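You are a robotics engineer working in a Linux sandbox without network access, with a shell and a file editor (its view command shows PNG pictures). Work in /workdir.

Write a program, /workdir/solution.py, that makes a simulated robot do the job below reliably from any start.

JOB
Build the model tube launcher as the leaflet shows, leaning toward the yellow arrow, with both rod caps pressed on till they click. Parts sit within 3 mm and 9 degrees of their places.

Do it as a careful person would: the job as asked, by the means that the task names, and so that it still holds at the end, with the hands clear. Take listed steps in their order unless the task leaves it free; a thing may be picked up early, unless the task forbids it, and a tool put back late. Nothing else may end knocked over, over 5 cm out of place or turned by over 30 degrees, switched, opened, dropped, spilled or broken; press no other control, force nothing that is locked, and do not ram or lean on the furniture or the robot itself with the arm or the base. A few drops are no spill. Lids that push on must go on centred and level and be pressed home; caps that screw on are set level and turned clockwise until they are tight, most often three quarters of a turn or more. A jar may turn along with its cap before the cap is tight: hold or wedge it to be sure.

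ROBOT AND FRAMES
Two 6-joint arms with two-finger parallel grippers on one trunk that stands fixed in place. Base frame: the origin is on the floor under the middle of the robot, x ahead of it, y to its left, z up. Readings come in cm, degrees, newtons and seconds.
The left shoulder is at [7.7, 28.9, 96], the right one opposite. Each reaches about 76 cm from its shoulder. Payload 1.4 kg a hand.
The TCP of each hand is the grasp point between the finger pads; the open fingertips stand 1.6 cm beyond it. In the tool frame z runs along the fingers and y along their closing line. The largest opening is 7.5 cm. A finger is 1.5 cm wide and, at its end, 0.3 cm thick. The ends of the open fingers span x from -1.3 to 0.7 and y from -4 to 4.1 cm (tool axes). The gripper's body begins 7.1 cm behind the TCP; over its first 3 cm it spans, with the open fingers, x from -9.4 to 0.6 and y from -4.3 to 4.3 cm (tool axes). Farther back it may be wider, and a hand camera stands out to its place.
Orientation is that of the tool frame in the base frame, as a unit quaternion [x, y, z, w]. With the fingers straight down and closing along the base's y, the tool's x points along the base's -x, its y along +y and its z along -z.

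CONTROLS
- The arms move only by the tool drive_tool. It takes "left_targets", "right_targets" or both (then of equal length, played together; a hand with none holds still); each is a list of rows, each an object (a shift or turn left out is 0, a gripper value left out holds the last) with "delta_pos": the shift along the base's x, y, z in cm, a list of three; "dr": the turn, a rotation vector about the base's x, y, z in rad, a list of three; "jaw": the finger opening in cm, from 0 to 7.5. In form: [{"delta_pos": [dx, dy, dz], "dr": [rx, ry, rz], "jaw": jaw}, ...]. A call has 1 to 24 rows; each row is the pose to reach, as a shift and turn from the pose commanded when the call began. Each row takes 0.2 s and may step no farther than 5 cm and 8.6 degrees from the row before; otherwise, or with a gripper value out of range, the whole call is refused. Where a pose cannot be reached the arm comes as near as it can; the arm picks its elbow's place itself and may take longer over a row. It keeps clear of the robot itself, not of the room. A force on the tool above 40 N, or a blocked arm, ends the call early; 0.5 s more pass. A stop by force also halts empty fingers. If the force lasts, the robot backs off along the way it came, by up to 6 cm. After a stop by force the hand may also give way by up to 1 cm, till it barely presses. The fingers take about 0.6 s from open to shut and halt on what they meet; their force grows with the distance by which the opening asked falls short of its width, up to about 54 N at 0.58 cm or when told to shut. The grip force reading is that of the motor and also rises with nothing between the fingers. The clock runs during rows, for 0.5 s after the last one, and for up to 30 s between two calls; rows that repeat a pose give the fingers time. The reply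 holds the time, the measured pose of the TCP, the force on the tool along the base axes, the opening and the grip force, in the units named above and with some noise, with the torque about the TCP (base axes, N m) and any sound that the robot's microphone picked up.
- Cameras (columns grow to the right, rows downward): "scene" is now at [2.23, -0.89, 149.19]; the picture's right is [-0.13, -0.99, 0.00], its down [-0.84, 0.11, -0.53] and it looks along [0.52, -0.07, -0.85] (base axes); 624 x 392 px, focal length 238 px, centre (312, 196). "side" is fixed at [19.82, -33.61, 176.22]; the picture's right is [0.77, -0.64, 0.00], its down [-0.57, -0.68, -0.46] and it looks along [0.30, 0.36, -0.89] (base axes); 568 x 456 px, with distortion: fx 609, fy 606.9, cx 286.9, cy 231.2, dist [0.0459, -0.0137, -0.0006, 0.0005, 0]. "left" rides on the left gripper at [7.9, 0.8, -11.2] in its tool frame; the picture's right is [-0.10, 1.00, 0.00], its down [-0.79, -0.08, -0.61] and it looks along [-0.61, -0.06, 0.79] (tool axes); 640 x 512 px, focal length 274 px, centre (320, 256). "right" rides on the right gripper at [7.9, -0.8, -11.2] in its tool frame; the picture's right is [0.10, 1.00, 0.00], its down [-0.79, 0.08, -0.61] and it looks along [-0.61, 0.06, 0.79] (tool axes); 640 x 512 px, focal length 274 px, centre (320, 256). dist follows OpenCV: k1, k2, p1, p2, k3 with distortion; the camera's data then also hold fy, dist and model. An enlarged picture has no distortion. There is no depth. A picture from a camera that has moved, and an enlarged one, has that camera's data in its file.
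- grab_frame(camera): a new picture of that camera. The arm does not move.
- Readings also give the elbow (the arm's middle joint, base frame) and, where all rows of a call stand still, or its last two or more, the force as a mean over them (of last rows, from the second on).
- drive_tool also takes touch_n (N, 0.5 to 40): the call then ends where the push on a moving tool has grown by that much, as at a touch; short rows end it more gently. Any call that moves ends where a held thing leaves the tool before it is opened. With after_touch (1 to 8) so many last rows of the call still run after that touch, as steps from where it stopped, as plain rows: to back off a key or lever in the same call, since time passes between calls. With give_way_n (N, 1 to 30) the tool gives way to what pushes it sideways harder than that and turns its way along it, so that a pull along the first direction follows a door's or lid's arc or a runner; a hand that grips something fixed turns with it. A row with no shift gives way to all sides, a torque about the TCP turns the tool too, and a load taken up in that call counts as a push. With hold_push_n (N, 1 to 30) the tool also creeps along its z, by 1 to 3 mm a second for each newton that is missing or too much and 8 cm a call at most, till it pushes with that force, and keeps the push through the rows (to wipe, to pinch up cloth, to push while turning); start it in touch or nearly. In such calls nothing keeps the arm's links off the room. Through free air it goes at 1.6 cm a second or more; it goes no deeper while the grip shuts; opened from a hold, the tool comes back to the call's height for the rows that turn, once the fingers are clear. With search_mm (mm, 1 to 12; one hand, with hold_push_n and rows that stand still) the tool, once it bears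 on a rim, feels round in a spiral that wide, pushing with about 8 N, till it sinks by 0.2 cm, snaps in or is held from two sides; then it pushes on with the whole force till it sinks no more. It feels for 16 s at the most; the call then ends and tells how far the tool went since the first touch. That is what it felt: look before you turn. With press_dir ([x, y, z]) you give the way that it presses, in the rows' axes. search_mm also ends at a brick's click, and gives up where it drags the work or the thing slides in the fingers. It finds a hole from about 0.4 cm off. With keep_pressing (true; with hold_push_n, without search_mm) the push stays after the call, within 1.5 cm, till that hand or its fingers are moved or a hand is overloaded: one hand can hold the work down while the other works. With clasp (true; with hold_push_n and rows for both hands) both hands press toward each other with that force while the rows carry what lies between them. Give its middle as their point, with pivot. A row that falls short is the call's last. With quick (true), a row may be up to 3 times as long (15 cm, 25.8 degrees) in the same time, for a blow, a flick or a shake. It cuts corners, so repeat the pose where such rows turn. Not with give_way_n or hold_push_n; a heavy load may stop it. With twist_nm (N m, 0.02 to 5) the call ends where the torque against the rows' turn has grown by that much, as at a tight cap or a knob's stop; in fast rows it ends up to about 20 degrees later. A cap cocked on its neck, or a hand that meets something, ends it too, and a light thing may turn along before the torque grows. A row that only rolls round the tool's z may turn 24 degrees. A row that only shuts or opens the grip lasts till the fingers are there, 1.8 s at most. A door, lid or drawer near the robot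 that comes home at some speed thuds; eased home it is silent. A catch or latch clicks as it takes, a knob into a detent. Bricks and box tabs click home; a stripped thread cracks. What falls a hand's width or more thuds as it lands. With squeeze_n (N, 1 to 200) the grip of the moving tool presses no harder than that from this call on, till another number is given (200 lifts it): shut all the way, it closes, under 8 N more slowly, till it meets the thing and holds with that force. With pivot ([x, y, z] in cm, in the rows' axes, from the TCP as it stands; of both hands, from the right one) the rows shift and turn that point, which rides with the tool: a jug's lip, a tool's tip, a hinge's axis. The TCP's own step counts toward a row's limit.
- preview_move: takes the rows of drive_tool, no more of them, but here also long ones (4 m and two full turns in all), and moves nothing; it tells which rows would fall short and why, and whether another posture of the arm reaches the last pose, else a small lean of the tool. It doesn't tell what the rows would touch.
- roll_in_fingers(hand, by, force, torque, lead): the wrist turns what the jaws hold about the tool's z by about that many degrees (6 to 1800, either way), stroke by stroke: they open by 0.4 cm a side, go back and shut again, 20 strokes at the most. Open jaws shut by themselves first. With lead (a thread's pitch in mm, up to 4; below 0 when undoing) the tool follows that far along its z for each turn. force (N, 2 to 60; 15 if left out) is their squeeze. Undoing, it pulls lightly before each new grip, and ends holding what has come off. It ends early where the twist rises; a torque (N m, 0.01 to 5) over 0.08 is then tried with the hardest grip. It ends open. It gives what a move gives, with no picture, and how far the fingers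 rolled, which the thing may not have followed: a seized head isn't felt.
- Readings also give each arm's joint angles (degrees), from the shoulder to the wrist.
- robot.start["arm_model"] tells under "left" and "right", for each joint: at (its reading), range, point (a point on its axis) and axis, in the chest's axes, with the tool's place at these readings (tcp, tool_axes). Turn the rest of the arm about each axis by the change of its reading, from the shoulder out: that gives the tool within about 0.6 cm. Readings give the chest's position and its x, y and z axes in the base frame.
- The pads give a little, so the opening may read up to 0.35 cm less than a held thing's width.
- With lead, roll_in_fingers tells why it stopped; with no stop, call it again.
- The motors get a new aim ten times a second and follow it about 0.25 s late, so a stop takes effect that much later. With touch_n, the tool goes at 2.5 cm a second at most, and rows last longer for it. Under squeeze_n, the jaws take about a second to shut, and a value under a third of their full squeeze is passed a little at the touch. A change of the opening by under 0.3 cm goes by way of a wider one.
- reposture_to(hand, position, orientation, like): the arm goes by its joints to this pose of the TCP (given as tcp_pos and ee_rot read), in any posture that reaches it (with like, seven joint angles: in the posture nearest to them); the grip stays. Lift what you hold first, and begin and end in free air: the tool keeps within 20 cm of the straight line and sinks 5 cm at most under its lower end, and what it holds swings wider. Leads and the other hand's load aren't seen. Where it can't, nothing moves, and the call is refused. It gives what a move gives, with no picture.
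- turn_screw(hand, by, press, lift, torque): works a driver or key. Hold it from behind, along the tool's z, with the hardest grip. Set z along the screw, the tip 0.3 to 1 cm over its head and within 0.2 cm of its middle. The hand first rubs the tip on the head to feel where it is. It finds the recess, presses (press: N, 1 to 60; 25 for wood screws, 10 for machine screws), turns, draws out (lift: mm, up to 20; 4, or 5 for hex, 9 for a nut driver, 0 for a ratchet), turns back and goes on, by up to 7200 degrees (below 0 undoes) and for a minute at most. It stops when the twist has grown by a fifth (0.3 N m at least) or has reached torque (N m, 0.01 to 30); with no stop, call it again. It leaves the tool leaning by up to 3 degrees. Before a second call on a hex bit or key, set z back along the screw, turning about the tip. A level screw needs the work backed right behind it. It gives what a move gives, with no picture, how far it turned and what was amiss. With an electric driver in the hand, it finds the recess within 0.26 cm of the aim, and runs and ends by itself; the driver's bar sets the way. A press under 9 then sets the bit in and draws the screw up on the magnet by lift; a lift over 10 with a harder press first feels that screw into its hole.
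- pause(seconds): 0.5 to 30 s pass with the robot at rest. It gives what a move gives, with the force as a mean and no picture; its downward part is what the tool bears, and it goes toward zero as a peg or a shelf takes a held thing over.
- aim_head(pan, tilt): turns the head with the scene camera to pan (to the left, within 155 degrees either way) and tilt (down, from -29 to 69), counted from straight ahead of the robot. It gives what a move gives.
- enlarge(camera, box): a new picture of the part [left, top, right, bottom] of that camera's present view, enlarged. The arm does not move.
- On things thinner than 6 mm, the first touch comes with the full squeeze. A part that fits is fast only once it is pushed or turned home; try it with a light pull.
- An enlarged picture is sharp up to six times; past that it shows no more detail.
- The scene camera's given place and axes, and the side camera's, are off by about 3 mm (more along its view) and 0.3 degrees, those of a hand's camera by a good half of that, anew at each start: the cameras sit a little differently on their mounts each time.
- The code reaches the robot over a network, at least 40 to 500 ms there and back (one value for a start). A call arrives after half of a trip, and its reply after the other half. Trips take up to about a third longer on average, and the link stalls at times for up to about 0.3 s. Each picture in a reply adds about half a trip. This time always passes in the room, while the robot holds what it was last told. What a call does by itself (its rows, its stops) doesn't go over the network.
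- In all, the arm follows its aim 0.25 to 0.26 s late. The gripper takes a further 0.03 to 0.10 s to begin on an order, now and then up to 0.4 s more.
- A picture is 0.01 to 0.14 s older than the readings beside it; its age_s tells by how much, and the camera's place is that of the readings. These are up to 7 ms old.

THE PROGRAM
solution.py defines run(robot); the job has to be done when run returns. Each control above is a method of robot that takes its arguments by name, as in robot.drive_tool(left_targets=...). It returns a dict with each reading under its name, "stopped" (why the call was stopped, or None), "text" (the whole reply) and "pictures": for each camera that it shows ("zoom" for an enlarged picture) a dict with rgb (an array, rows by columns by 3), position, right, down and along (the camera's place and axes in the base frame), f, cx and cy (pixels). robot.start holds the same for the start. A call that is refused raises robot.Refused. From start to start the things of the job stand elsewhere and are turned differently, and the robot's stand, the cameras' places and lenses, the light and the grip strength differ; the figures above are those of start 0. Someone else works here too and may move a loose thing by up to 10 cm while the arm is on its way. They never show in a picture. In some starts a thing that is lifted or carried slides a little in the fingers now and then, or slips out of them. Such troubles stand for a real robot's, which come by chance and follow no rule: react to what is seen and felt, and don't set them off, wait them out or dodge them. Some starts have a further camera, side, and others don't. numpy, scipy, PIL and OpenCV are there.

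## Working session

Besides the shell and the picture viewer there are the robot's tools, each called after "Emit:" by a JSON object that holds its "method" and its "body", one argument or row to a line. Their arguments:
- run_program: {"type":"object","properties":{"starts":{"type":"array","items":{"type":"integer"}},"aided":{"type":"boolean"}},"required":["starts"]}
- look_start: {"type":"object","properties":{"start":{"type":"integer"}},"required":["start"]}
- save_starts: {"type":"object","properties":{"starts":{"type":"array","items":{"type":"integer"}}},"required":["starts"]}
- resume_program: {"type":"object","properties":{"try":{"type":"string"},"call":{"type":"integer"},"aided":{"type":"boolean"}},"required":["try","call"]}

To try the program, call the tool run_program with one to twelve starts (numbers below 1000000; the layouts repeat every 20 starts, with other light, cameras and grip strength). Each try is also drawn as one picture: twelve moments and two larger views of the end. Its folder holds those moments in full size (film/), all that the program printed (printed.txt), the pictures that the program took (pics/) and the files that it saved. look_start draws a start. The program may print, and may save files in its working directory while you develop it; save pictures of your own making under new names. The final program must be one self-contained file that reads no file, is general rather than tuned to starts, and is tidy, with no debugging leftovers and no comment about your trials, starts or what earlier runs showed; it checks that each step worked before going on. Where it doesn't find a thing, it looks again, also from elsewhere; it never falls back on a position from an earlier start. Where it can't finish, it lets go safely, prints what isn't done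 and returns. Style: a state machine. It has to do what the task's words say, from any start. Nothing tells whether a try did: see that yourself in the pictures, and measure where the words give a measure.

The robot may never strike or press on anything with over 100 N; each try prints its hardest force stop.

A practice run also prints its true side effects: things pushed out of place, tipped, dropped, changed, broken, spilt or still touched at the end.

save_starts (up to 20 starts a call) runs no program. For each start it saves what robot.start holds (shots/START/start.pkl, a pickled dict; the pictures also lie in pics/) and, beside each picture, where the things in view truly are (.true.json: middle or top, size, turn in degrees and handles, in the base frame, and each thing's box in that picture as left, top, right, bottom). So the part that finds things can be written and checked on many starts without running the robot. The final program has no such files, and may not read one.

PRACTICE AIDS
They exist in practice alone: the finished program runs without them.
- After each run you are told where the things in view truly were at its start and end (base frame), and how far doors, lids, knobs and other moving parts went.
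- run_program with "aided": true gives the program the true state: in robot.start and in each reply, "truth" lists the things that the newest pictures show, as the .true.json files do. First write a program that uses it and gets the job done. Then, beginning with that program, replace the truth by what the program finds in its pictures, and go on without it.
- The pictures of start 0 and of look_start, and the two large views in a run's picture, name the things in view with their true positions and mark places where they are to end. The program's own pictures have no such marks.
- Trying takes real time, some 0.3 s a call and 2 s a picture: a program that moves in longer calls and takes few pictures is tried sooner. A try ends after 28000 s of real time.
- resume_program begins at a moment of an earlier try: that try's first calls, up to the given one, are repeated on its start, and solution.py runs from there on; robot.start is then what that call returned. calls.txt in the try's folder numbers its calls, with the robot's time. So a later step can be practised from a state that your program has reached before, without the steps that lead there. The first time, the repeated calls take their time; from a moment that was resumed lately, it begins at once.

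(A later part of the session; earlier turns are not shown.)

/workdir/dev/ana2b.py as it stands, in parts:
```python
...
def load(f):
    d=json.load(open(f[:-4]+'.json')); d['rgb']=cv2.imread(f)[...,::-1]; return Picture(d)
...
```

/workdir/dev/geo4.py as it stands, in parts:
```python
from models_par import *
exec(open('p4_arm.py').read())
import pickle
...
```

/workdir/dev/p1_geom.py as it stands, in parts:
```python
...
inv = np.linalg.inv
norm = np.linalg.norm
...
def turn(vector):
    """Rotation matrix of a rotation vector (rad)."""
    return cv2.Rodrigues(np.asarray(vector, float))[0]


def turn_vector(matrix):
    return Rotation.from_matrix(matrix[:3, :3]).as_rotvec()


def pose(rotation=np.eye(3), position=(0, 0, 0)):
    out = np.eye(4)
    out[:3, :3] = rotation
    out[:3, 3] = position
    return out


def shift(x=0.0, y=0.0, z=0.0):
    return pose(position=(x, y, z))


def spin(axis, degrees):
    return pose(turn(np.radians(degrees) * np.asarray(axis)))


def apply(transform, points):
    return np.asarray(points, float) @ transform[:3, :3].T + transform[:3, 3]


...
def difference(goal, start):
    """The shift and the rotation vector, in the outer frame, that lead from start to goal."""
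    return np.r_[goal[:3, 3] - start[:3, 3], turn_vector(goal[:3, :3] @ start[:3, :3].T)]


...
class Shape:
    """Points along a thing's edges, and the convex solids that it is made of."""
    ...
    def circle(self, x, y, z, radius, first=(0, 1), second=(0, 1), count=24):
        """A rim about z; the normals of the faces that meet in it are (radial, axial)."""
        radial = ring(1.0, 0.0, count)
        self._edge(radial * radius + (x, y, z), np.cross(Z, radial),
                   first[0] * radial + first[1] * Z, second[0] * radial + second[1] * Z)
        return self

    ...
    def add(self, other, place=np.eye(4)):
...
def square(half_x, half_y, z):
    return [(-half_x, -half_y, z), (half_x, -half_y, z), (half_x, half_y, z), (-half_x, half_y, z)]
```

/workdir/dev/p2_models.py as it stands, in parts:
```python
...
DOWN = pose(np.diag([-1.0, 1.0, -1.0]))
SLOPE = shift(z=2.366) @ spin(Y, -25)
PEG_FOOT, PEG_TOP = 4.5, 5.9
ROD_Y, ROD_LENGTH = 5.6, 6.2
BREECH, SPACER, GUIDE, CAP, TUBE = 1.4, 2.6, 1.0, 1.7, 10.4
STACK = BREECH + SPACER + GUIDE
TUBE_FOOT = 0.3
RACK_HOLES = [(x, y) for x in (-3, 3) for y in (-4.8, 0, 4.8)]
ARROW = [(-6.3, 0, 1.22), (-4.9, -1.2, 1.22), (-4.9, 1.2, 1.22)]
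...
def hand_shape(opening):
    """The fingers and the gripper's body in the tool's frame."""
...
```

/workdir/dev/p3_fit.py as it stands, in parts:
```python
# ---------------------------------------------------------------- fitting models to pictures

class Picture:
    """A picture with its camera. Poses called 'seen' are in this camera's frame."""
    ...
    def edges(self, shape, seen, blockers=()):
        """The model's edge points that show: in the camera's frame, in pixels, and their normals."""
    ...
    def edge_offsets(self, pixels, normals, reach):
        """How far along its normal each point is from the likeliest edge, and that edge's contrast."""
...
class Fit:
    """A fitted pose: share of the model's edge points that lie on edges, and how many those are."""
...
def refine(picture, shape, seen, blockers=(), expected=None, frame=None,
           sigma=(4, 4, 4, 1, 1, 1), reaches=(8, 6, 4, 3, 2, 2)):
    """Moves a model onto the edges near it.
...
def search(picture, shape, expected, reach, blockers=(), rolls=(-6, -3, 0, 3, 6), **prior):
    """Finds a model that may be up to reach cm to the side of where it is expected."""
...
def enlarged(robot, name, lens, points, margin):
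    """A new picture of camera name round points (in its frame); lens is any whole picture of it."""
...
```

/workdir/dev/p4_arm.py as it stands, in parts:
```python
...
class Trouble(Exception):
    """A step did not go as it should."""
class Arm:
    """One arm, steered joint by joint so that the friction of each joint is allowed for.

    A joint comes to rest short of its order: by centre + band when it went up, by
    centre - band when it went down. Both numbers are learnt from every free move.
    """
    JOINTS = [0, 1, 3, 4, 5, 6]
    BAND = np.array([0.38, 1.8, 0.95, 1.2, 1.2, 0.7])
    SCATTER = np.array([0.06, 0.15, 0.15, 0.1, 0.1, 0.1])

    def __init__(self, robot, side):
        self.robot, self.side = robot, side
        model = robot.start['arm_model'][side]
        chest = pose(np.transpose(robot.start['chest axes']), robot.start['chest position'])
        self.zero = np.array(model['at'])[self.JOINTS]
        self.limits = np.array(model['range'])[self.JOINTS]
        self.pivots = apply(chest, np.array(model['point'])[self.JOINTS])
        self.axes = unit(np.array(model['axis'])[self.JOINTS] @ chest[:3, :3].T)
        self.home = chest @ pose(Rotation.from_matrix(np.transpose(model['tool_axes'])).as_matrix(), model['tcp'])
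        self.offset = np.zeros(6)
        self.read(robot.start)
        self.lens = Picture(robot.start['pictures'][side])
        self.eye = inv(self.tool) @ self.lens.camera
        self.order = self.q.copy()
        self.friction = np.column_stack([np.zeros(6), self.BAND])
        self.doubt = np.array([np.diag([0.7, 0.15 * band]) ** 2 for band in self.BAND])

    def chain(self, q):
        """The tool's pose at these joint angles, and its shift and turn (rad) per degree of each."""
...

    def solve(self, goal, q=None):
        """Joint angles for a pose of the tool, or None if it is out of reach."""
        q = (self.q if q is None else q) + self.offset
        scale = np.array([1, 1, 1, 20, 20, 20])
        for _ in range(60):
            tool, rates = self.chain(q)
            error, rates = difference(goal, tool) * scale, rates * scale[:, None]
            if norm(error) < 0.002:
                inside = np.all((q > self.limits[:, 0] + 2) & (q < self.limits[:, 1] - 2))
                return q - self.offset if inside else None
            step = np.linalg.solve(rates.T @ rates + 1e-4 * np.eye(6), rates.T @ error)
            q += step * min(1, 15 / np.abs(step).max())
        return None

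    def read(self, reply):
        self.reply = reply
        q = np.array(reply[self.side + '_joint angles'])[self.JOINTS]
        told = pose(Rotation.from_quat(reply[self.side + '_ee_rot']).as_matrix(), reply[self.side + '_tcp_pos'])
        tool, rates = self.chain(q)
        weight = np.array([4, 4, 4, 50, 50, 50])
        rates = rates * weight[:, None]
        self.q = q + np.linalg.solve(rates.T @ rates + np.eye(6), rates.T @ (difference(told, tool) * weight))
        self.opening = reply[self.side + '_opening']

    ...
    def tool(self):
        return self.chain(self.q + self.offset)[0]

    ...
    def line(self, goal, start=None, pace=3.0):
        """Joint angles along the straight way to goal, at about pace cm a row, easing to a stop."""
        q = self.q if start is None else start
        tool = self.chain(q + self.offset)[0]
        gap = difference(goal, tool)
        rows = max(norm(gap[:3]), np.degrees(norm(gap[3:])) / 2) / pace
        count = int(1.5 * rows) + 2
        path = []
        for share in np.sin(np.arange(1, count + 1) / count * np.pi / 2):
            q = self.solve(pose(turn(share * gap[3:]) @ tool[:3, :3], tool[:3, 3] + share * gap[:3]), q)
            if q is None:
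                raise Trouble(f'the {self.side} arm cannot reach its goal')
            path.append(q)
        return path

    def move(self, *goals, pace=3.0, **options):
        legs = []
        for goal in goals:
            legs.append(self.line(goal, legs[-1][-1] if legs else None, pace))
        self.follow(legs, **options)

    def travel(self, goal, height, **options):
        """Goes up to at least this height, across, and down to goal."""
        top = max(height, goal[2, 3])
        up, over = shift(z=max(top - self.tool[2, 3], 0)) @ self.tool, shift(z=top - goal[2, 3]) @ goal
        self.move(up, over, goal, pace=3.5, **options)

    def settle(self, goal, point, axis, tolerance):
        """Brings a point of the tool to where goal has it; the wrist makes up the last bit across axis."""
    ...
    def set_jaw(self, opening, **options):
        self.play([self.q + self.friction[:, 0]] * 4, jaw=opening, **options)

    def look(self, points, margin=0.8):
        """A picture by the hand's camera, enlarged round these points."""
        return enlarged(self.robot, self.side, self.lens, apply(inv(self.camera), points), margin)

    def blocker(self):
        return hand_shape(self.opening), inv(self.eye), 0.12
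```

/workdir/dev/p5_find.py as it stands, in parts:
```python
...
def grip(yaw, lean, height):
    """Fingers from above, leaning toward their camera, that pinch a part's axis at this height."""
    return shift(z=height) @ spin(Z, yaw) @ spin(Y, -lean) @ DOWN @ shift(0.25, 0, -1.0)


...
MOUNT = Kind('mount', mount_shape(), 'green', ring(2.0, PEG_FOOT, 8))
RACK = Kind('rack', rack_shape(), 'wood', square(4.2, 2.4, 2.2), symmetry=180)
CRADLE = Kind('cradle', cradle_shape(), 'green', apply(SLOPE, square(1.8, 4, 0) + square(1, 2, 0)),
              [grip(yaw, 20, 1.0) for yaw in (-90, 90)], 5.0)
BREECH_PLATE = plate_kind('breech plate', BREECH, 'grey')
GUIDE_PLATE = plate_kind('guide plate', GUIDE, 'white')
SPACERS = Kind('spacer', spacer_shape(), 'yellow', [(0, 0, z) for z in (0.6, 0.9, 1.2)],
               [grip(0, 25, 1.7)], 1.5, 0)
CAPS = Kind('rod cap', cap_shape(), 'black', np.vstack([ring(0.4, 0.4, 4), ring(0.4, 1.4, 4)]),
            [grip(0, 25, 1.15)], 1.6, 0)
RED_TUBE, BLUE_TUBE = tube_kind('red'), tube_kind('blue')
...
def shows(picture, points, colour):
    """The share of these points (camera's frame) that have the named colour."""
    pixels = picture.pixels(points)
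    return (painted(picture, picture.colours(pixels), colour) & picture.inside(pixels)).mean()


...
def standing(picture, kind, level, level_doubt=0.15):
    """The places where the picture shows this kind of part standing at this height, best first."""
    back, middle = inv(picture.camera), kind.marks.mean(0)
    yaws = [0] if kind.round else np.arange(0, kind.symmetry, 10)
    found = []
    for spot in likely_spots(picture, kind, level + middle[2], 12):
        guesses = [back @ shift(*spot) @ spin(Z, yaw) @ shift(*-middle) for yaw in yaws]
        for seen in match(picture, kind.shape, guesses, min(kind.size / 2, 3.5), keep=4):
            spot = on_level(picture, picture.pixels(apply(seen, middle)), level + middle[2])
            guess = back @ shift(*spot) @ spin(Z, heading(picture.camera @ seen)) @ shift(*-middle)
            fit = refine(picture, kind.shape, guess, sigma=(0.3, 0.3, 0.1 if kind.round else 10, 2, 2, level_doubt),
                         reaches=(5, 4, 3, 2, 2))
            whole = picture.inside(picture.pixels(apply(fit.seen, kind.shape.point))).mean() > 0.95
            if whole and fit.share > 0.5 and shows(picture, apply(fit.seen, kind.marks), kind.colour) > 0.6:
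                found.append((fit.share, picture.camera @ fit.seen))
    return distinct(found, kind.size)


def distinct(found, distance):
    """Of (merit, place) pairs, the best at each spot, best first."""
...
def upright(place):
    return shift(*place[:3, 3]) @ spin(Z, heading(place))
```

```bash
cd /workdir/dev; sed -i 's/fit.share > 0.5 and shows/fit.share > 0.65 and shows/' p5_find.py; cat > p6_job.py <<'EOF'
# ---------------------------------------------------------------- the job

class Step:
    """One part of the leaflet: its seat on the cradle (the cradle's: on the mount) and how far it slides to it."""

    def __init__(self, kind, seat, travel):
        self.kind, self.seat, self.travel = kind, seat, travel


def leaflet():
    steps = [Step(CRADLE, shift(z=PEG_FOOT), PEG_TOP - PEG_FOOT), Step(BREECH_PLATE, SLOPE, ROD_LENGTH)]
    steps += [Step(SPACERS, SLOPE @ shift(0, y, BREECH), ROD_LENGTH - BREECH) for y in (ROD_Y, -ROD_Y)]
    steps += [Step(GUIDE_PLATE, SLOPE @ shift(z=BREECH + SPACER), ROD_LENGTH - BREECH - SPACER)]
    steps += [Step(CAPS, SLOPE @ shift(0, y, STACK), ROD_LENGTH - STACK) for y in (ROD_Y, -ROD_Y)]
    for x, row in ((1.5, (RED_TUBE, BLUE_TUBE, RED_TUBE)), (-1.5, (BLUE_TUBE, RED_TUBE, BLUE_TUBE))):
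        steps += [Step(kind, SLOPE @ shift(x, y, TUBE_FOOT), STACK - TUBE_FOOT) for kind, y in zip(row, (3, 0, -3))]
    return steps


class Job:
    """The state machine. Each state is a method that returns the next state, or None at the end."""

    def __init__(self, robot):
        self.robot = robot
        self.arms = [Arm(robot, side) for side in ('left', 'right')]
        self.head = None
        self.todo, self.built = leaflet(), []
        self.mount = self.cradle = self.rack = None
        self.loose = {}
        self.arm = self.part = self.grip = self.seat = self.held = None

    def run(self):
        state = self.find_mount
        while state:
            state = state()

    # ---- helpers

    @property
    def step(self):
        return self.todo[0]

    @property
    def level(self):
        return self.mount[2, 3]

    @property
    def base(self):
        """The place of what the present part goes onto."""
        return self.cradle if self.built else self.mount

    def base_shape(self):
        if not self.built:
            return MOUNT.shape
        shape = Shape().add(CRADLE.shape)
        for step in self.built[1:]:
            shape.add(step.kind.shape, step.seat)
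        return shape

    def park(self, arm):
        side = 1 if arm.side == 'left' else -1
        goal = shift(25, 45 * side, 102) @ DOWN
        if norm(goal[:3, 3] - arm.tool[:3, 3]) > 5:
            arm.travel(goal, 98)

    def head_view(self, centre, half_x, half_y, height):
        corners = np.array(square(half_x, half_y, 0) + square(half_x, half_y, height)) + centre
        return enlarged(self.robot, 'scene', self.head, apply(inv(self.head.camera), corners), 0)

    def fit(self, picture, shape, place, blockers, sigma, reach=0.0):
        """Fits a model to a picture of the working hand; blockers are (shape, place, margin) in the base frame."""
        camera = self.arm.camera
        back = inv(camera)
        blockers = [self.arm.blocker()] + [(other, back @ at, margin) for other, at, margin in blockers]
        if reach:
            fit = search(picture, shape, back @ place, reach, blockers, rolls=(-2, 0, 2), sigma=sigma)
        else:
            fit = refine(picture, shape, back @ place, blockers, sigma=sigma)
        fit.place = camera @ fit.seen
        return fit

    def doubt(self, kind, degrees, cm):
        return (degrees, degrees, 0.05 if kind.round else degrees, cm, cm, cm)

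    # ---- getting to know the table

    def find_mount(self):
        for arm in self.arms:
            self.park(arm)
        for pan, tilt in ((0, 52), (30, 52), (-30, 52), (0, 35), (0, 66)):
            self.robot.aim_head(pan=pan, tilt=tilt)
            self.head = Picture(self.robot.grab_frame(camera='scene')['pictures']['scene'])
            for _, rough in standing(self.head, MOUNT, 75, 5):
                picture = self.head_view(rough[:3, 3], 10, 10, 6)
                for _, place in standing(picture, MOUNT, rough[2, 3], 3):
                    for way in (upright(place), upright(place) @ spin(Z, 180)):
                        arrow = (np.array(ARROW) + np.mean(ARROW, 0)) / 2
                        if shows(picture, apply(inv(picture.camera) @ way, arrow), 'yellow') > 0.6:
                            self.mount = way
                            return self.survey
        raise Trouble('the mount with its arrow is not to be seen')

    def survey(self):
        for arm in self.arms:
            self.park(arm)
        pictures = [self.head_view(self.mount[:3, 3] + (1.5, y, 0), 20, 22, 6) for y in (21, -21)]
        for kind in {step.kind for step in self.todo} - {RED_TUBE, BLUE_TUBE} | {RACK}:
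            found = [item for picture in pictures for item in standing(picture, kind, self.level)]
            self.loose[kind] = [upright(place) for _, place in distinct(found, kind.size)]
        self.rack = self.loose[RACK][0]
        for kind in (RED_TUBE, BLUE_TUBE):
            places = [self.rack @ shift(x, y, 0.3) for x, y in RACK_HOLES]
            self.loose[kind] = [shift(*place[:3, 3]) for place in places if any(
                shows(picture, apply(inv(picture.camera) @ place, kind.marks), kind.colour) > 0.7
                for picture in pictures)]
        return self.choose if self.arm else self.calibrate

    def calibrate(self):
        """Each hand finds its own fingers and the mount in one picture, and so learns its errors."""
        for arm, side in zip(self.arms[::-1], (-1, 1)):
            self.arm = arm
            arm.travel(shift(*self.mount[:3, 3]) @ shift(-4, 3 * side, 15) @ spin(Y, -20) @ DOWN, 98, jaw=7.5)
            hand = hand_shape(arm.opening)
            picture = arm.look(np.vstack([apply(self.mount, MOUNT.shape.point), apply(arm.tool, hand.point)]), 1.5)
            fingers = search(picture, hand, inv(arm.eye), 0.6, rolls=(0,), frame=np.eye(4),
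                             sigma=(0.2, 0.2, 0.2, 0.2, 0.2, 0.2))
            if fingers.share > 0.5:
                arm.eye = inv(fingers.seen)
            mount = search(picture, MOUNT.shape, inv(arm.camera) @ self.mount, 4, [arm.blocker()],
                           sigma=(5, 5, 5, 2, 2, 2))
            if mount.share < 0.55:
                raise Trouble(f'the {arm.side} hand does not see the mount')
            arm.offset += arm.solve(self.mount @ inv(mount.seen) @ inv(arm.eye)) - arm.q
            if side < 0:
                self.park(arm)
        return self.choose

    # ---- fetching a part

    def choose(self):
        """Picks the next part, and an arm and a grip that reach both the part and its seat."""
        if not self.todo:
            return self.finish
        kind = self.step.kind
        self.part = min(self.loose[kind], key=lambda place: place[0, 3] - 0.02 * place[1, 3])
        arms = self.arms if self.part[1, 3] > self.mount[1, 3] else self.arms[::-1]
        for arm in arms:
            for lean in (0, 5, 10, 15):
                for hold in kind.grips:
                    for yaw in range(0, 360, kind.symmetry or 90):
                        seat = self.step.seat @ spin(Z, yaw)
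                        edge = shift(*self.part[:3, 3]) @ shift(x=-kind.width / 2)
                        leaning = inv(self.part) @ edge @ spin(Y, -lean) @ inv(edge) @ self.part @ hold
                        goals = [place @ shift(z=z) @ way for z in (0, 7)
                                 for place, way in ((self.part, leaning), (self.base @ seat, hold))]
                        if all(arm.reaches(goal) for goal in goals):
                            if arm is not self.arm:
                                self.park(self.arm)
                            self.arm, self.grip, self.seat, self.held = arm, leaning, seat, inv(hold)
                            return self.approach
        raise Trouble(f'no arm reaches the {kind.name} and its place')

    def see_loose(self, reach):
        kind = self.step.kind
        picture = self.arm.look(apply(self.part, kind.shape.point), 1.0 + reach)
        blockers = [(RACK.shape, self.rack, 0.1)] if kind in (RED_TUBE, BLUE_TUBE) else []
        fit = self.fit(picture, kind.shape, self.part, blockers, self.doubt(kind, 1.0, 0.7), reach)
        if fit.share < 0.5:
            raise Trouble(f'the {kind.name} is not where it was')
        self.part = fit.place

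    def approach(self):
        arm, kind = self.arm, self.step.kind
        pinch = inv(self.grip)[:3, 3]
        clear = min(kind.height, 3.5 if kind is CRADLE else 99) - self.grip[2, 3] + 2.2
        jaw = min(kind.width + 2.0, 7.5)
        arm.travel(shift(z=clear + 1.5) @ self.part @ self.grip, self.level + 20, jaw=jaw)
        self.loose[kind] = [place for place in self.loose[kind] if place is not self.part]
        self.see_loose(1.5)
        arm.move(shift(z=1.0) @ self.part @ self.grip, pace=1.5)
        self.see_loose(0.5)
        arm.settle(self.part @ self.grip, np.zeros(3), Z, 0.12)
        return self.close

    def close(self):
        arm, kind = self.arm, self.step.kind
        arm.set_jaw(0)
        if not -0.45 < arm.opening - kind.width < 0.6:
            raise Trouble(f'the fingers missed the {kind.name}')
        arm.move(self.part @ shift(z=3) @ inv(self.part) @ arm.tool, pace=1.0)
        return self.carry

    def carry(self):
        arm, step = self.arm, self.step
        above = 7 if step.kind.height > 10 else 3
        arm.travel(self.goal(step.travel + above), self.level + 13 + self.grip[2, 3])
        self.observe(1.2)
        return self.aim

    # ---- fitting it

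    def goal(self, height):
        """The tool's pose that has the held part this far above its seat."""
        return self.base @ self.seat @ shift(z=height) @ inv(self.held)

    def relation(self):
        """The held part's pose in the frame of its seat."""
        return inv(self.base @ self.seat) @ self.arm.tool @ self.held

    def miss(self):
        """How far to the side of its seat's axis the part is, at its worst fitting point."""
        points = [(0, -ROD_Y, 0), (0, ROD_Y, 0)] if self.step.kind.symmetry == 180 else [(0, 0, 0)]
        return norm((apply(self.relation(), points) - points)[:, :2], axis=1).max()

    def observe(self, reach=0.0):
        """Measures anew how the part lies in the fingers and where its base stands."""
        arm, kind, shape = self.arm, self.step.kind, self.base_shape()
        part = arm.tool @ self.held
        picture = arm.look(np.vstack([apply(part, kind.shape.point), apply(self.base, shape.point)]))
        held = self.fit(picture, kind.shape, part, [(shape, self.base, 0.05)], self.doubt(kind, 3, 0.3), reach / 2)
        if held.share < 0.4:
            raise Trouble(f'the {kind.name} is not seen in the fingers')
        self.held = inv(arm.tool) @ held.place
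        base = self.fit(picture, shape, self.base, [(kind.shape, held.place, 0.08)], (1, 1, 2, 0.5, 0.5, 0.5),
                        max(reach, 0.5))
        if base.share < 0.4:
            raise Trouble('the launcher is not seen')
        self.set_base(base.place)

    def set_base(self, place):
        if self.built:
            self.cradle = place
        else:
            self.mount = place

    def aim(self):
        arm, step = self.arm, self.step
        axis = (self.base @ self.seat)[:3, 2]
        for gap in (1.0, 0.3, 0.3, 0.3, 0.3):
            arm.settle(self.goal(step.travel + gap), self.held[:3, 3], axis, 0.3 if gap > 0.5 else 0.05)
            self.observe()
            if gap < 0.5 and self.miss() < 0.09:
                break
        return self.enter

    def enter(self):
        arm, step = self.arm, self.step
        arm.move(self.goal(step.travel - 0.8), pace=0.4, learn=False)
        self.observe()
        if self.relation()[2, 3] < step.travel - 0.42:
            return self.slide
        self.tries = getattr(self, 'tries', 0) + 1
        if self.tries > 8:
            raise Trouble('does not go in')
        arm.move(self.goal(step.travel + 0.6), pace=0.8, learn=False)
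        return self.aim

    def slide(self):
        arm = self.arm
        for _ in range(8):
            height = self.relation()[2, 3]
            if height < 0.15 or (self.step.kind is CAPS and _):
                return self.press if self.step.kind is CAPS else self.release
            arm.move(self.goal(max(height - 1.5, -0.15)), pace=0.5, learn=False)
            self.observe()
        raise Trouble(f'the {self.step.kind.name} sticks')

    def press(self):
        return self.release

    def release(self):
        arm, step = self.arm, self.step
        arm.set_jaw(min(step.kind.width + (0.8 if step.kind.round else 1.4), 7.5))
        axis = (self.base @ self.seat)[:3, 2]
        arm.move(shift(*axis * 4.5) @ arm.tool, pace=1.0)
        return self.check

    def check(self):
        arm, step, shape = self.arm, self.step, self.base_shape()
        part = self.base @ self.seat
        picture = arm.look(np.vstack([apply(part, step.kind.shape.point), apply(self.base, shape.point)]))
        base = self.fit(picture, shape, self.base, [(step.kind.shape, part, 0.15)], (1, 1, 2, 0.5, 0.5, 0.5), 0.8)
        self.set_base(base.place)
        fit = self.fit(picture, step.kind.shape, self.base @ self.seat, [(shape, self.base, -0.05)],
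                       self.doubt(step.kind, 3, 0.3), 0.5)
        off = inv(self.base @ self.seat) @ fit.place
        print('CHECK', step.kind.name, fit.share, off[:3, 3], np.degrees(turn_vector(off)))
        if step.kind is CRADLE:
            self.cradle = fit.place
        self.built.append(self.todo.pop(0))
        self.tries = 0
        return self.choose

    def finish(self):
        for arm in self.arms:
            self.park(arm)


def run(robot):
    Job(robot).run()
EOF
python3 - <<'EOF'
s=open('p4_arm.py').read()
s=s.replace('''    def read(self, reply):''','''    def reaches(self, goal):
        """Whether the arm gets there with its elbow still well bent and no joint near its limit."""
        q = self.solve(goal, np.array([0, 35, 80, 45, 90, 0.0]))
        return q is not None and q[2] > 38 and np.all(np.abs(q - self.limits.T) > 6)

    def read(self, reply):''')
open('p4_arm.py','w').write(s)
EOF
cat > dbg.py <<'EOF'


# ======== development layer
import os, pickle, traceback, time as _time
np.set_printoptions(precision=2, suppress=True, linewidth=170, sign=' ', floatmode='fixed')
_D = dict(n=0, im=None, pic=None, calls=0, log=[], state='')
def _flush():
    if _D['im'] is not None:
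        cv2.putText(_D['im'], '%d %s' % (_D['n'], _D['tag']), (4, 16), 0, .55, (255, 0, 255), 1, cv2.LINE_AA)
        cv2.imwrite('f%03d.jpg' % _D['n'], _D['im'][..., ::-1], [1, 88]); _D['im'] = None
def _draw(pic, shape, seen, blockers):
    if _D['pic'] is not pic:
        _flush(); _D['pic'] = pic; _D['n'] = pic.number; _D['tag'] = _D['state']
    if _D['im'] is None: _D['im'] = np.ascontiguousarray(np.clip(pic.rgb, 0, 255).astype(np.uint8))
    _, px, n = pic.edges(shape, seen, blockers)
    if len(px):
        o, c = pic.edge_offsets(px, n, 2)
        for (u, v), oo in zip(px, o):
            cv2.circle(_D['im'], (int(round(u*16)), int(round(v*16))), 14, (0,255,255) if abs(oo) < .9 else (255,0,0), -1, cv2.LINE_AA, 4)
_pinit = Picture.__init__
def _pi(self, data): _pinit(self, data); self.number = _D['calls']
Picture.__init__ = _pi
_fit = Job.fit
def _f(self, picture, shape, place, blockers, sigma, reach=0.0, **k):
    fit = _fit(self, picture, shape, place, blockers, sigma, reach, **k)
    back = inv(self.arm.camera)
    _draw(picture, shape, fit.seen, [self.arm.blocker()] + [(o, back @ a, m) for o, a, m in blockers])
    d = inv(place) @ fit.place
    _D['fits'] = _D.get('fits', '') + ' [%.2f/%d %s %s]' % (fit.share, fit.count, d[:3, 3], np.degrees(turn_vector(d)).round(1))
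    return fit
Job.fit = _f
def _wrap(name):
    inner = getattr(Job, name)
    def outer(self, *a, **k):
        _D['fits'] = ''
        try: return inner(self, *a, **k)
        finally:
            r = self.relation() if name == 'observe' else inv(self.grip) @ inv(self.part) @ self.arm.tool
            print('  #%d %s' % (_D['calls'], name[:3]), r[:3, 3], np.degrees(turn_vector(r)).round(1), '|', _D['fits'].replace('0 ', ' ').replace('  ', ' '))
    setattr(Job, name, outer)
_wrap('observe'); _wrap('see_loose')
class _Robot:
    def __init__(s, robot): s.r = robot; s.start = robot.start
    def __getattr__(s, name):
        def call(**k):
            _D['calls'] += 1; r = getattr(s.r, name)(**k)
            if r.get('stopped'): print('  #%d STOPPED' % _D['calls'], r['stopped'])
            for line in r['text'].split('\n'):
                if any(w in line.lower() for w in ('sound', 'heard', 'click', 'thud', 'short')): print('  #%d TEXT' % _D['calls'], line[:200])
            if 'truth' in r: _D['truth'] = r['truth']
            return r
        return call
_play = Arm.play
def _p(self, orders, **k):
    _play(self, orders, **k)
    _D['log'].append(dict(call=_D['calls'], side=self.side, order=self.order.copy(), q=self.q.copy(), fr=self.friction.copy(), state=_D['state'],
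                          r={k: v for k, v in self.reply.items() if k not in ('pictures',)}))
Arm.play = _p
def _states(job):
    for name in [n for n in vars(Job) if n in STATES]:
        def make(name, inner):
            def outer(self):
                _D['state'] = name + ' ' + (self.step.kind.name if self.todo else '')
                print('#%d %s' % (_D['calls'], _D['state']), ('open %.2f' % self.arm.opening) if self.arm else '')
                if name == 'choose':
                    pickle.dump({k: v for k, v in vars(self).items() if k in ('mount', 'cradle', 'rack')} | dict(
                        loose={k.name: v for k, v in self.loose.items()}, built=len(self.built), arm=self.arm.side,
                        arms=[{k: getattr(a, k) for k in ('order', 'friction', 'doubt', 'offset', 'eye', 'zero', 'limits', 'pivots', 'axes', 'home')} for a in self.arms]),
                        open('state%03d.pkl' % _D['calls'], 'wb'))
                    if len(self.built) >= STOP_AFTER: return None
                return inner(self)
            outer.__name__ = name
            return outer
        setattr(Job, name, make(name, getattr(Job, name)))
STATES = 'find_mount survey calibrate choose approach close carry aim enter slide press release check finish recover let_go regrip nudge review'.split()
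def run(robot):
    job = Job(_Robot(robot)); _states(job)
    try:
        if RESUME:
            S = pickle.load(open(RESUME, 'rb')); _D['calls'] = int(RESUME[-7:-4] if RESUME[-8] == 'e' else RESUME[-8:-4])
            job.mount, job.cradle, job.rack = S['mount'], S['cradle'], S['rack']
            kinds = {k.name: k for k in globals().values() if isinstance(k, Kind)}
            job.loose = {kinds[k]: v for k, v in S['loose'].items()}
            job.built, job.todo = job.todo[:S['built']], job.todo[S['built']:]
            for a, d in zip(job.arms, S['arms']):
                vars(a).update(d); a.read(robot.start)
                if a.side == S['arm']: job.arm = a
            job.find_mount = job.choose
        job.run()
    except Exception:
        print(traceback.format_exc()[-900:])
    finally:
        _flush(); pickle.dump(_D['log'], open('log.pkl', 'wb'))
        for a in job.arms: print(a.side, 'offset', a.offset, 'eye', a.eye[:3, 3], 'fr', a.friction.T.ravel())
EOF
cat > build.sh <<'EOF'
#!/bin/bash
# build.sh [stop_after] [resume state]   |  build.sh final
cd /workdir/dev
cat p1_geom.py p2_models.py p3_fit.py p4_arm.py p5_find.py p6_job.py > ../solution.py
if [ "$1" != final ]; then cat dbg.py >> ../solution.py; echo "STOP_AFTER = ${1:-99}; RESUME = '$2'" >> ../solution.py; fi
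cd ..; python3 -c "import solution"
EOF
chmod +x build.sh; ./build.sh 2; cat ../runs/011_start0/calls.txt
```

```text
1 4.5 s drive_tool
2 6.3 s drive_tool
3 7.5 s aim_head
4 7.7 s grab_frame
5 7.8 s enlarge
6 8.0 s enlarge
7 8.2 s enlarge
```

Emit:
{"method": "run_program", "body": {
  "starts": [0]
}}

```text
start 0: the program ran to its end; ended at 0 s after 0 calls; force stops 0; side effects: none; picture: runs/012_start0/film.png
truly, at the start (base frame, cm): launcher cradle middle [59.6, 22.0, 78.4], turned -90.0 degrees; breech plate middle [51.9, 22.0, 75.5], turned -90.0 degrees; spacer middle [44.0, -10.0, 76.1], turned -90.0 degrees; spacer middle [44.0, -15.5, 76.1], turned -90.0 degrees; guide plate middle [43.1, 22.0, 75.3], turned -90.0 degrees; red launch tube middle [58.0, -12.0, 80.3], turned -90.0 degrees; blue launch tube middle [58.0, -21.6, 80.3], turned -90.0 degrees; red launch tube middle [58.0, -16.8, 80.3], turned -90.0 degrees; blue launch tube middle [52.0, -16.8, 80.3], turned -90.0 degrees; red launch tube middle [52.0, -12.0, 80.3], turned -90.0 degrees; blue launch tube middle [52.0, -21.6, 80.3], turned -90.0 degrees; rod cap middle [44.0, -21.0, 75.6], turned -90.0 degrees; rod cap middle [44.0, -26.5, 75.6], turned -90.0 degrees; launcher mount middle [48.5, 3.0, 77.7], turned -90.0 degrees; launcher board middle [51.5, 3.0, 75.5], turned -90.0 degrees; teal t-shirt middle [44.8, -40.5, 76.2], its own corners (two of the hem, then the upper outer ends) [[49.9, -38.2, 74.3], [44.4, -41.1, 74.2], [41.6, -34.3, 74.1], [49.2, -52.0, 74.1]], the middle of its top edge [40.3, -44.0, 74.2], 22% lying open
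truly, at the end (base frame, cm): launcher cradle middle [59.6, 22.0, 78.4], turned -90.0 degrees; breech plate middle [51.9, 22.0, 75.5], turned -90.0 degrees; spacer middle [44.0, -10.0, 76.1], turned -90.0 degrees; spacer middle [44.0, -15.5, 76.1], turned -90.0 degrees; guide plate middle [43.1, 22.0, 75.3], turned -90.0 degrees; red launch tube middle [58.0, -12.0, 80.3], turned -90.0 degrees; blue launch tube middle [58.0, -21.6, 80.3], turned -90.0 degrees; red launch tube middle [58.0, -16.8, 80.3], turned -90.0 degrees; blue launch tube middle [52.0, -16.8, 80.3], turned -90.0 degrees; red launch tube middle [52.0, -12.0, 80.3], turned -90.0 degrees; blue launch tube middle [52.0, -21.6, 80.3], turned -90.0 degrees; rod cap middle [44.0, -21.0, 75.6], turned -90.0 degrees; rod cap middle [44.0, -26.5, 75.6], turned -90.0 degrees; launcher mount middle [48.5, 3.0, 77.7], turned -90.0 degrees; launcher board middle [51.5, 3.0, 75.5], turned -90.0 degrees; teal t-shirt middle [44.8, -40.5, 76.2], its own corners (two of the hem, then the upper outer ends) [[49.9, -38.2, 74.3], [44.4, -41.1, 74.2], [41.6, -34.3, 74.1], [49.2, -52.0, 74.1]], the middle of its top edge [40.3, -44.0, 74.2], 22% lying open
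#0 find_mount cradle 
Traceback (most recent call last):
  File "solution.py", line 1127, in run
    job.run()
    ~~~~~~~^^
  File "solution.py", line 773, in run
    state = state()
  File "solution.py", line 1109, in outer
    return inner(self)
  File "solution.py", line 827, in find_mount
    self.park(arm)
    ~~~~~~~~~^^^^^
  File "solution.py", line 802, in park
    arm.travel(goal, 98)
    ~~~~~~~~~~^^^^^^^^^^
  File "solution.py", line 593, in travel
    self.move(up, over, goal, pace=3.5, **options)
    ~~~~~~~~~^^^^^^^^^^^^^^^^^^^^^^^^^^^^^^^^^^^^^
  File "solution.py", line 586, in move
    legs.append(self.line(goal, legs[-1][-1] if legs else None, pace))
                ~~~~~~~~~^^^^^^^^^^^^^^^^^^^^^^^^^^^^^^^^^^^^^^^^^^^^
  File "solution.py", line 579, in line
    raise Trouble(f'the {self.side} arm cannot reach its goal')
<run_path>.Trouble: the left arm cannot reach its goal

left offset [ 0.00  0.00  0.00  0.00  0.00  0.00] eye [  7.82   0.66 -11.29] fr [ 0.00  0.00  0.00  0.00  0.00  0.00  0.38  1.80  0.95  1.20  1.20  0.70]
right offset [ 0.00  0.00  0.00  0.00  0.00  0.00] eye [  7.94  -0.80 -11.22] fr [ 0.00  0.00  0.00  0.00  0.00  0.00  0.38  1.80  0.95  1.20  1.20  0.70]
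```

```bash
cd /workdir/dev; python3 - <<'EOF'
s=open('p4_arm.py').read()
i=s.index('    def solve('); j=s.index('    def read(')
s=s[:i]+'''    def solve(self, goal, q=None):
        """Joint angles for a pose of the tool; out of reach, its position counts for more than its turn."""
        q = (self.q if q is None else q) + self.offset
        scale = np.array([1, 1, 1, 5, 5, 5])
        for _ in range(40):
            tool, rates = self.chain(q)
            error, rates = difference(goal, tool) * scale, rates * scale[:, None]
            for _ in range(2):
                step = np.linalg.solve(rates.T @ rates + 2e-5 * np.eye(6), rates.T @ error)
                rates[:, ((q <= self.low) & (step < 0)) | ((q >= self.high) & (step > 0))] = 0
            q = np.clip(q + step * min(1, 15 / np.abs(step).max(initial=1)), self.low, self.high)
            if np.abs(step).max() < 0.003:
                break
        return q - self.offset

    def reaches(self, goal):
        """Whether the arm gets there with its elbow still well bent and no joint near its limit."""
        q = self.solve(goal, np.array([0, 35, 80, 45, 90, 0.0])) + self.offset
        return q[2] > 38 and np.all((q > self.low + 2) & (q < self.high - 2))

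'''+s[j:]
s=s.replace('''        self.limits = np.array(model['range'])[self.JOINTS]
''','''        self.low, self.high = (np.array(model['range'])[self.JOINTS] + (5, -5)).T
        self.low[2] = 25
''')
s=s.replace('''            if q is None:
                raise Trouble(f'the {self.side} arm cannot reach its goal')
''','')
open('p4_arm.py','w').write(s)
s=open('dbg.py').read().replace("'limits'","'low', 'high'"); open('dbg.py','w').write(s)
EOF
cat > mock.py <<'EOF'
import pickle,sys,os,types
import numpy as np
src=''.join(open('/workdir/dev/'+f+'.py').read() for f in('p1_geom','p2_models','p3_fit','p4_arm','p5_find','p6_job'))
open('/tmp/mocksol.py','w').write(src); sys.path.insert(0,'/tmp')
from mocksol import *
import mocksol as S
np.set_printoptions(precision=0,suppress=True,linewidth=170)
class R:
    def __init__(s,n):
        s.start=pickle.load(open(f'/workdir/shots/{n}/start.pkl','rb')); s.r=dict(s.start); s.A={h:Arm(s,h) for h in('left','right')}; s.calls=0; s.rows=0
        s.cmd={h:s.A[h].tool for h in s.A}; s.lo={h:s.A[h].q.copy() for h in s.A}; s.hi={h:s.A[h].q.copy() for h in s.A}; s.width=0
    def drive_tool(s,**k):
        s.calls+=1
        for h,a in s.A.items():
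            if h+'_targets' not in k: continue
            c0=s.cmd[h]; assert len(k[h+'_targets'])<=24
            for row in k[h+'_targets']:
                c=pose(turn(row['dr'])@c0[:3,:3],c0[:3,3]+row['delta_pos']); d=difference(c,s.cmd[h]); assert norm(d[:3])<5 and np.degrees(norm(d[3:]))<8.6
                s.cmd[h]=c; lo,hi=a.low.copy(),a.high.copy(); a.low=lo-5; a.high=hi+5; a.low[2]=2; o=a.solve(c); a.low,a.high=lo,hi; s.rows+=1
                if norm(difference(a.chain(o)[0],c))>.05: print('SHORT',h,o)
                a.q=np.clip(a.q,o-a.BAND,o+a.BAND); s.lo[h]=np.minimum(s.lo[h],a.q); s.hi[h]=np.maximum(s.hi[h],a.q)
                if 'jaw' in row: s.r[h+'_opening']=row['jaw'] or s.width
            t=a.tool; s.r[h+'_tcp_pos']=t[:3,3].tolist(); s.r[h+'_ee_rot']=Rotation.from_matrix(t[:3,:3]).as_quat().tolist(); s.r[h+'_joint angles']=np.insert(a.q,2,0).tolist()
        s.r['stopped']=None; s.r['text']=''; return dict(s.r)
def fit(self,picture,shape,place,*a,**k):
    f=Fit(place,1.,200); f.place=place; return f
Job.fit=fit; Arm.look=lambda *a,**k: None
for n in map(int,sys.argv[1:]):
    r=R(n); j=Job(r); j.mount=shift(48.5,3,74.8); j.rack=shift(55,-16.8,74.8); at=lambda x,y,z=74.8: shift(x,y,z)
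    j.loose={CRADLE:[at(60.5,22)],BREECH_PLATE:[at(51.9,22)],GUIDE_PLATE:[at(43.1,22)],SPACERS:[at(44,-10),at(44,-15.5)],CAPS:[at(44,-21),at(44,-26.5)],
      RED_TUBE:[at(52,-12,75.1),at(58,-12,75.1),at(58,-16.8,75.1)],BLUE_TUBE:[at(52,-16.8,75.1),at(52,-21.6,75.1),at(58,-21.6,75.1)]}
    for a in j.arms: j.park(a)
    j.arm=j.arms[0]; st=j.choose
    while st:
        name=st.__name__
        if j.todo: r.width=j.step.kind.width
        if name=='close': print(j.step.kind.name,j.arm.side,j.part[:3,3],'q',j.arm.q,end=' ')
        if name=='release': print('seat q',j.arm.q)
        st=st()
    print(r.calls,r.rows,r.lo,r.hi)
EOF
time python3 mock.py 0 | grep -v CHECK; ./build.sh 2
```

```text
cradle left [60. 22. 75.] q [  7.  63.  56.  49.  71. -83.] seat q [ 30.  54.  63.  52.  73. -58.]
breech plate left [52. 22. 75.] q [  9.  54.  75.  49.  75. -80.] seat q [ 37.  36.  96.  19.  92. -57.]
spacer right [ 44. -10.  75.] q [ 30.  36. 107.  14. 102.  28.] seat q [ 52.  47.  78.  18. 127.  39.]
spacer right [ 44. -16.  75.] q [ 23.  32. 115.  10.  99.  21.] seat q [ 42.  30. 108.  -0. 121.  30.]
guide plate left [43. 22. 75.] q [ 11.  37. 106.  34.  75. -78.] seat q [ 39.  30.  96.  25.  93. -55.]
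rod cap right [ 44. -21.  75.] q [ 15.  30. 121.   5.  96.  13.] seat q [ 53.  43.  78.  23. 128.  40.]
rod cap right [ 44. -26.  75.] q [  6.  29. 123.   3.  92.   5.] seat q [ 43.  25. 108.   5. 122.  31.]
red tube right [ 52. -12.  75.] q [ 24.  37.  90.  25. 102.  21.] seat q [ 52.  35.  89.  14. 130.  36.]
blue tube right [ 52. -17.  75.] q [18. 34. 96. 22. 99. 16.] seat q [ 49.  30.  97.  10. 128.  34.]
red tube right [ 58. -12.  75.] q [ 21.  50.  68.  34. 100.  18.] seat q [ 47.  26. 104.   5. 127.  31.]
blue tube right [ 52. -22.  75.] q [ 12.  31. 100.  19.  96.  10.] seat q [ 55.  33.  95.  12. 132.  39.]
red tube right [ 58. -17.  75.] q [16. 46. 75. 30. 98. 14.] seat q [ 52.  28. 103.   7. 130.  36.]
blue tube right [ 58. -22.  75.] q [10. 43. 80. 27. 95.  9.] seat q [ 49.  24. 110.   3. 128.  34.]
201 1826 {'left': array([-33.,  -5.,  25.,  19.,  69., -90.]), 'right': array([-41., -14.,  25.,  -0.,  87., -40.])} {'left': array([ 41.,  63., 106.,  83.,  95.,  33.]), 'right': array([ 60.,  54., 123.,  83., 135.,  45.])}
real	0m8.504s
user	0m8.525s
sys	0m0.080s
```

Emit:
{"method": "run_program", "body": {
  "starts": [0]
}}

```text
start 0: the program ran to its end; ended at 229 s after 142 calls; force stops 0; side effects: none; picture: runs/013_start0/film.png
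truly, at the start (base frame, cm): launcher cradle middle [59.6, 22.0, 78.4], turned -90.0 degrees; breech plate middle [51.9, 22.0, 75.5], turned -90.0 degrees; spacer middle [44.0, -10.0, 76.1], turned -90.0 degrees; spacer middle [44.0, -15.5, 76.1], turned -90.0 degrees; guide plate middle [43.1, 22.0, 75.3], turned -90.0 degrees; red launch tube middle [58.0, -12.0, 80.3], turned -90.0 degrees; blue launch tube middle [58.0, -21.6, 80.3], turned -90.0 degrees; red launch tube middle [58.0, -16.8, 80.3], turned -90.0 degrees; blue launch tube middle [52.0, -16.8, 80.3], turned -90.0 degrees; red launch tube middle [52.0, -12.0, 80.3], turned -90.0 degrees; blue launch tube middle [52.0, -21.6, 80.3], turned -90.0 degrees; rod cap middle [44.0, -21.0, 75.6], turned -90.0 degrees; rod cap middle [44.0, -26.5, 75.6], turned -90.0 degrees; launcher mount middle [48.5, 3.0, 77.7], turned -90.0 degrees; launcher board middle [51.5, 3.0, 75.5], turned -90.0 degrees; teal t-shirt middle [44.8, -40.5, 76.2], its own corners (two of the hem, then the upper outer ends) [[49.9, -38.2, 74.3], [44.4, -41.1, 74.2], [41.6, -34.3, 74.1], [49.2, -52.0, 74.1]], the middle of its top edge [40.3, -44.0, 74.2], 22% lying open
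truly, at the end (base frame, cm): launcher cradle middle [47.7, 2.9, 82.9], turned -90.0 degrees; breech plate middle [48.2, 2.9, 82.3], turned 90.0 degrees; spacer middle [44.0, -10.0, 76.1], turned -90.0 degrees; spacer middle [44.0, -15.5, 76.1], turned -90.0 degrees; guide plate middle [43.1, 22.0, 75.3], turned -90.0 degrees; red launch tube middle [58.0, -12.0, 80.3], turned -90.0 degrees; blue launch tube middle [58.0, -21.6, 80.3], turned -90.0 degrees; red launch tube middle [58.0, -16.8, 80.3], turned -90.0 degrees; blue launch tube middle [52.0, -16.8, 80.3], turned -90.0 degrees; red launch tube middle [52.0, -12.0, 80.3], turned -90.0 degrees; blue launch tube middle [52.0, -21.6, 80.3], turned -90.0 degrees; rod cap middle [44.0, -21.0, 75.6], turned -90.0 degrees; rod cap middle [44.0, -26.5, 75.6], turned -90.0 degrees; launcher mount middle [48.5, 2.9, 77.7], turned -90.0 degrees; launcher board middle [51.5, 3.0, 75.5], turned -90.0 degrees; teal t-shirt middle [44.8, -40.5, 76.2], its own corners (two of the hem, then the upper outer ends) [[49.9, -38.2, 74.3], [44.4, -41.1, 74.2], [41.6, -34.3, 74.1], [49.2, -52.0, 74.1]], the middle of its top edge [40.3, -44.0, 74.2], 22% lying open
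0] [-0.0 0.0 -0.00]] [0.98/144 [-0.01 -0.08 0.21] [-0.4 -0.2 0.20]]
  #115 obs [ 0.08 -0.02  6.61] [ 0.10 -0.20 -0.00] |  [0.97/295 [-0.0 0.0 0.00] [ 0.0 -0.0 -0.00]] [0.98/14 [-0.03 0.05 -0.17] [ 0.1 0.1 0.00]]
#115 enter breech plate open 5.50
  #117 obs [-0.07 -0.08  5.94] [ 0.00 -0.00  0.20] |  [0.97/296 [ 0.0 -0.0 -0.00] [ 0.0 -0.0 0.00]] [0.98/133 [ 0.08 0.04 -0.07] [ 0.1 -0.0 -0.20]]
#118 aim breech plate open 5.50
  #120 obs [ 0.18  0.10  7.04] [ 0.00 -0.10  0.10] |  [0.96/293 [ 0.0 0.0 0.00] [ 0.0 0.0 0.00]] [0.98/142 [-0.08 -0.13 0.07] [-0.0 -0.0 -0.10]]
  #122 obs [ 0.01  0.04  6.59] [ 0.10 -0.00  0.10] |  [0.96/292 [-0.0 0.0 -0.00] [ 0.0 -0.0 -0.00]] [0.98/135 [-0.05 -0.06 -0.01] [-0.0 0.0 -0.20]]
#122 enter breech plate open 5.50
  #124 obs [-0.11 -0.12  6.02] [-0.10  0.10  0.10] |  [0.96/294 [-0.0 -0.0 -0.00] [-0.0 -0.0 0.00]] [0.98/133 [ 0.11 0.2 -0.04] [ 0.0 0.1 0.00]]
#125 aim breech plate open 5.50
  #126 obs [ 0.17  0.02  6.98] [-0.20 -0.10  0.20] |  [0.96/293 [ 0.0 0.0 0.00] [-0.0 0.0 0.00]] [0.98/144 [-0.01 -0.16 0.26] [-0.0 -0.3 -0.10]]
  #129 obs [ 0.00  0.03  6.65] [ 0.10  0.10  0.10] |  [0.97/295 [-0.0 0.0 -0.00] [ 0.0 0.0 -0.00]] [0.99/14 [ 0.0 0.01 -0.10] [ 0.1 0.0 -0.10]]
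#129 enter breech plate open 5.50
  #131 obs [-0.05 -0.05  5.39] [-0.40  0.80  0.20] |  [0.97/296 [ 0.0 0.0 -0.00] [ 0.0 -0.0 0.00]] [0.97/121 [-0.01 0.12 -0.10] [ 0.6 -0.5 0.10]]
#131 slide breech plate open 5.50
  #133 obs [-0.00 -0.04  4.18] [-0.10 -0.70 -0.30] |  [0.97/279 [-0.0 0.0 0.00] [ 0.0 0.0 0.00]] [0.93/142 [ 0.05 0.14 -0.04] [ 0.3 0.5 0.40]]
  #135 obs [-0.01 -0.03  2.83] [ 0.40 -0.10 -0.30] |  [0.99/277 [ 0.0 0.0 -0.00] [ 0.0 -0.0 0.00]] [0.91/149 [-0.02 -0.15 -0.05] [-0.3 0.1 0.10]]
  #137 obs [-0.05 -0.02  1.42] [ 1.20 -0.00  0.10] |  [0.99/284 [ 0.0 0.0 0.00] [-0.0 -0.0 -0.00]] [0.94/168 [-0.05 -0.01 -0.07] [-0.7 0.0 -0.60]]
  #139 obs [-0.04 -0.03  0.12] [ 0.60  0.10  0.10] |  [1.00/282 [ 0.0 0.0 -0.00] [ 0.0 0.0 0.00]] [0.97/147 [-0.03 0.02 -0.08] [ 0.2 0.1 -0.20]]
#139 release breech plate open 5.50
#141 check breech plate open 6.99
CHECK breech plate 0.9842271293375394 [-0.05 -0.00  0.05] [ 0.04 -0.26  0.01]
#142 choose spacer open 6.99
left offset [-0.83  1.85 -2.81  1.99 -1.29 -3.65] eye [  7.96   0.72 -11.10] fr [ 0.27 -0.26 -0.11  0.37  0.06  0.17  0.28  1.70  0.96  1.20  1.01  0.77]
right offset [-0.82 -0.25  0.54 -0.64 -0.60  0.40] eye [  7.47  -0.87 -10.97] fr [ 0.00 -0.85 -0.40 -0.11  0.00  0.00  0.38  1.76  0.94  1.20  1.20  0.70]
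```

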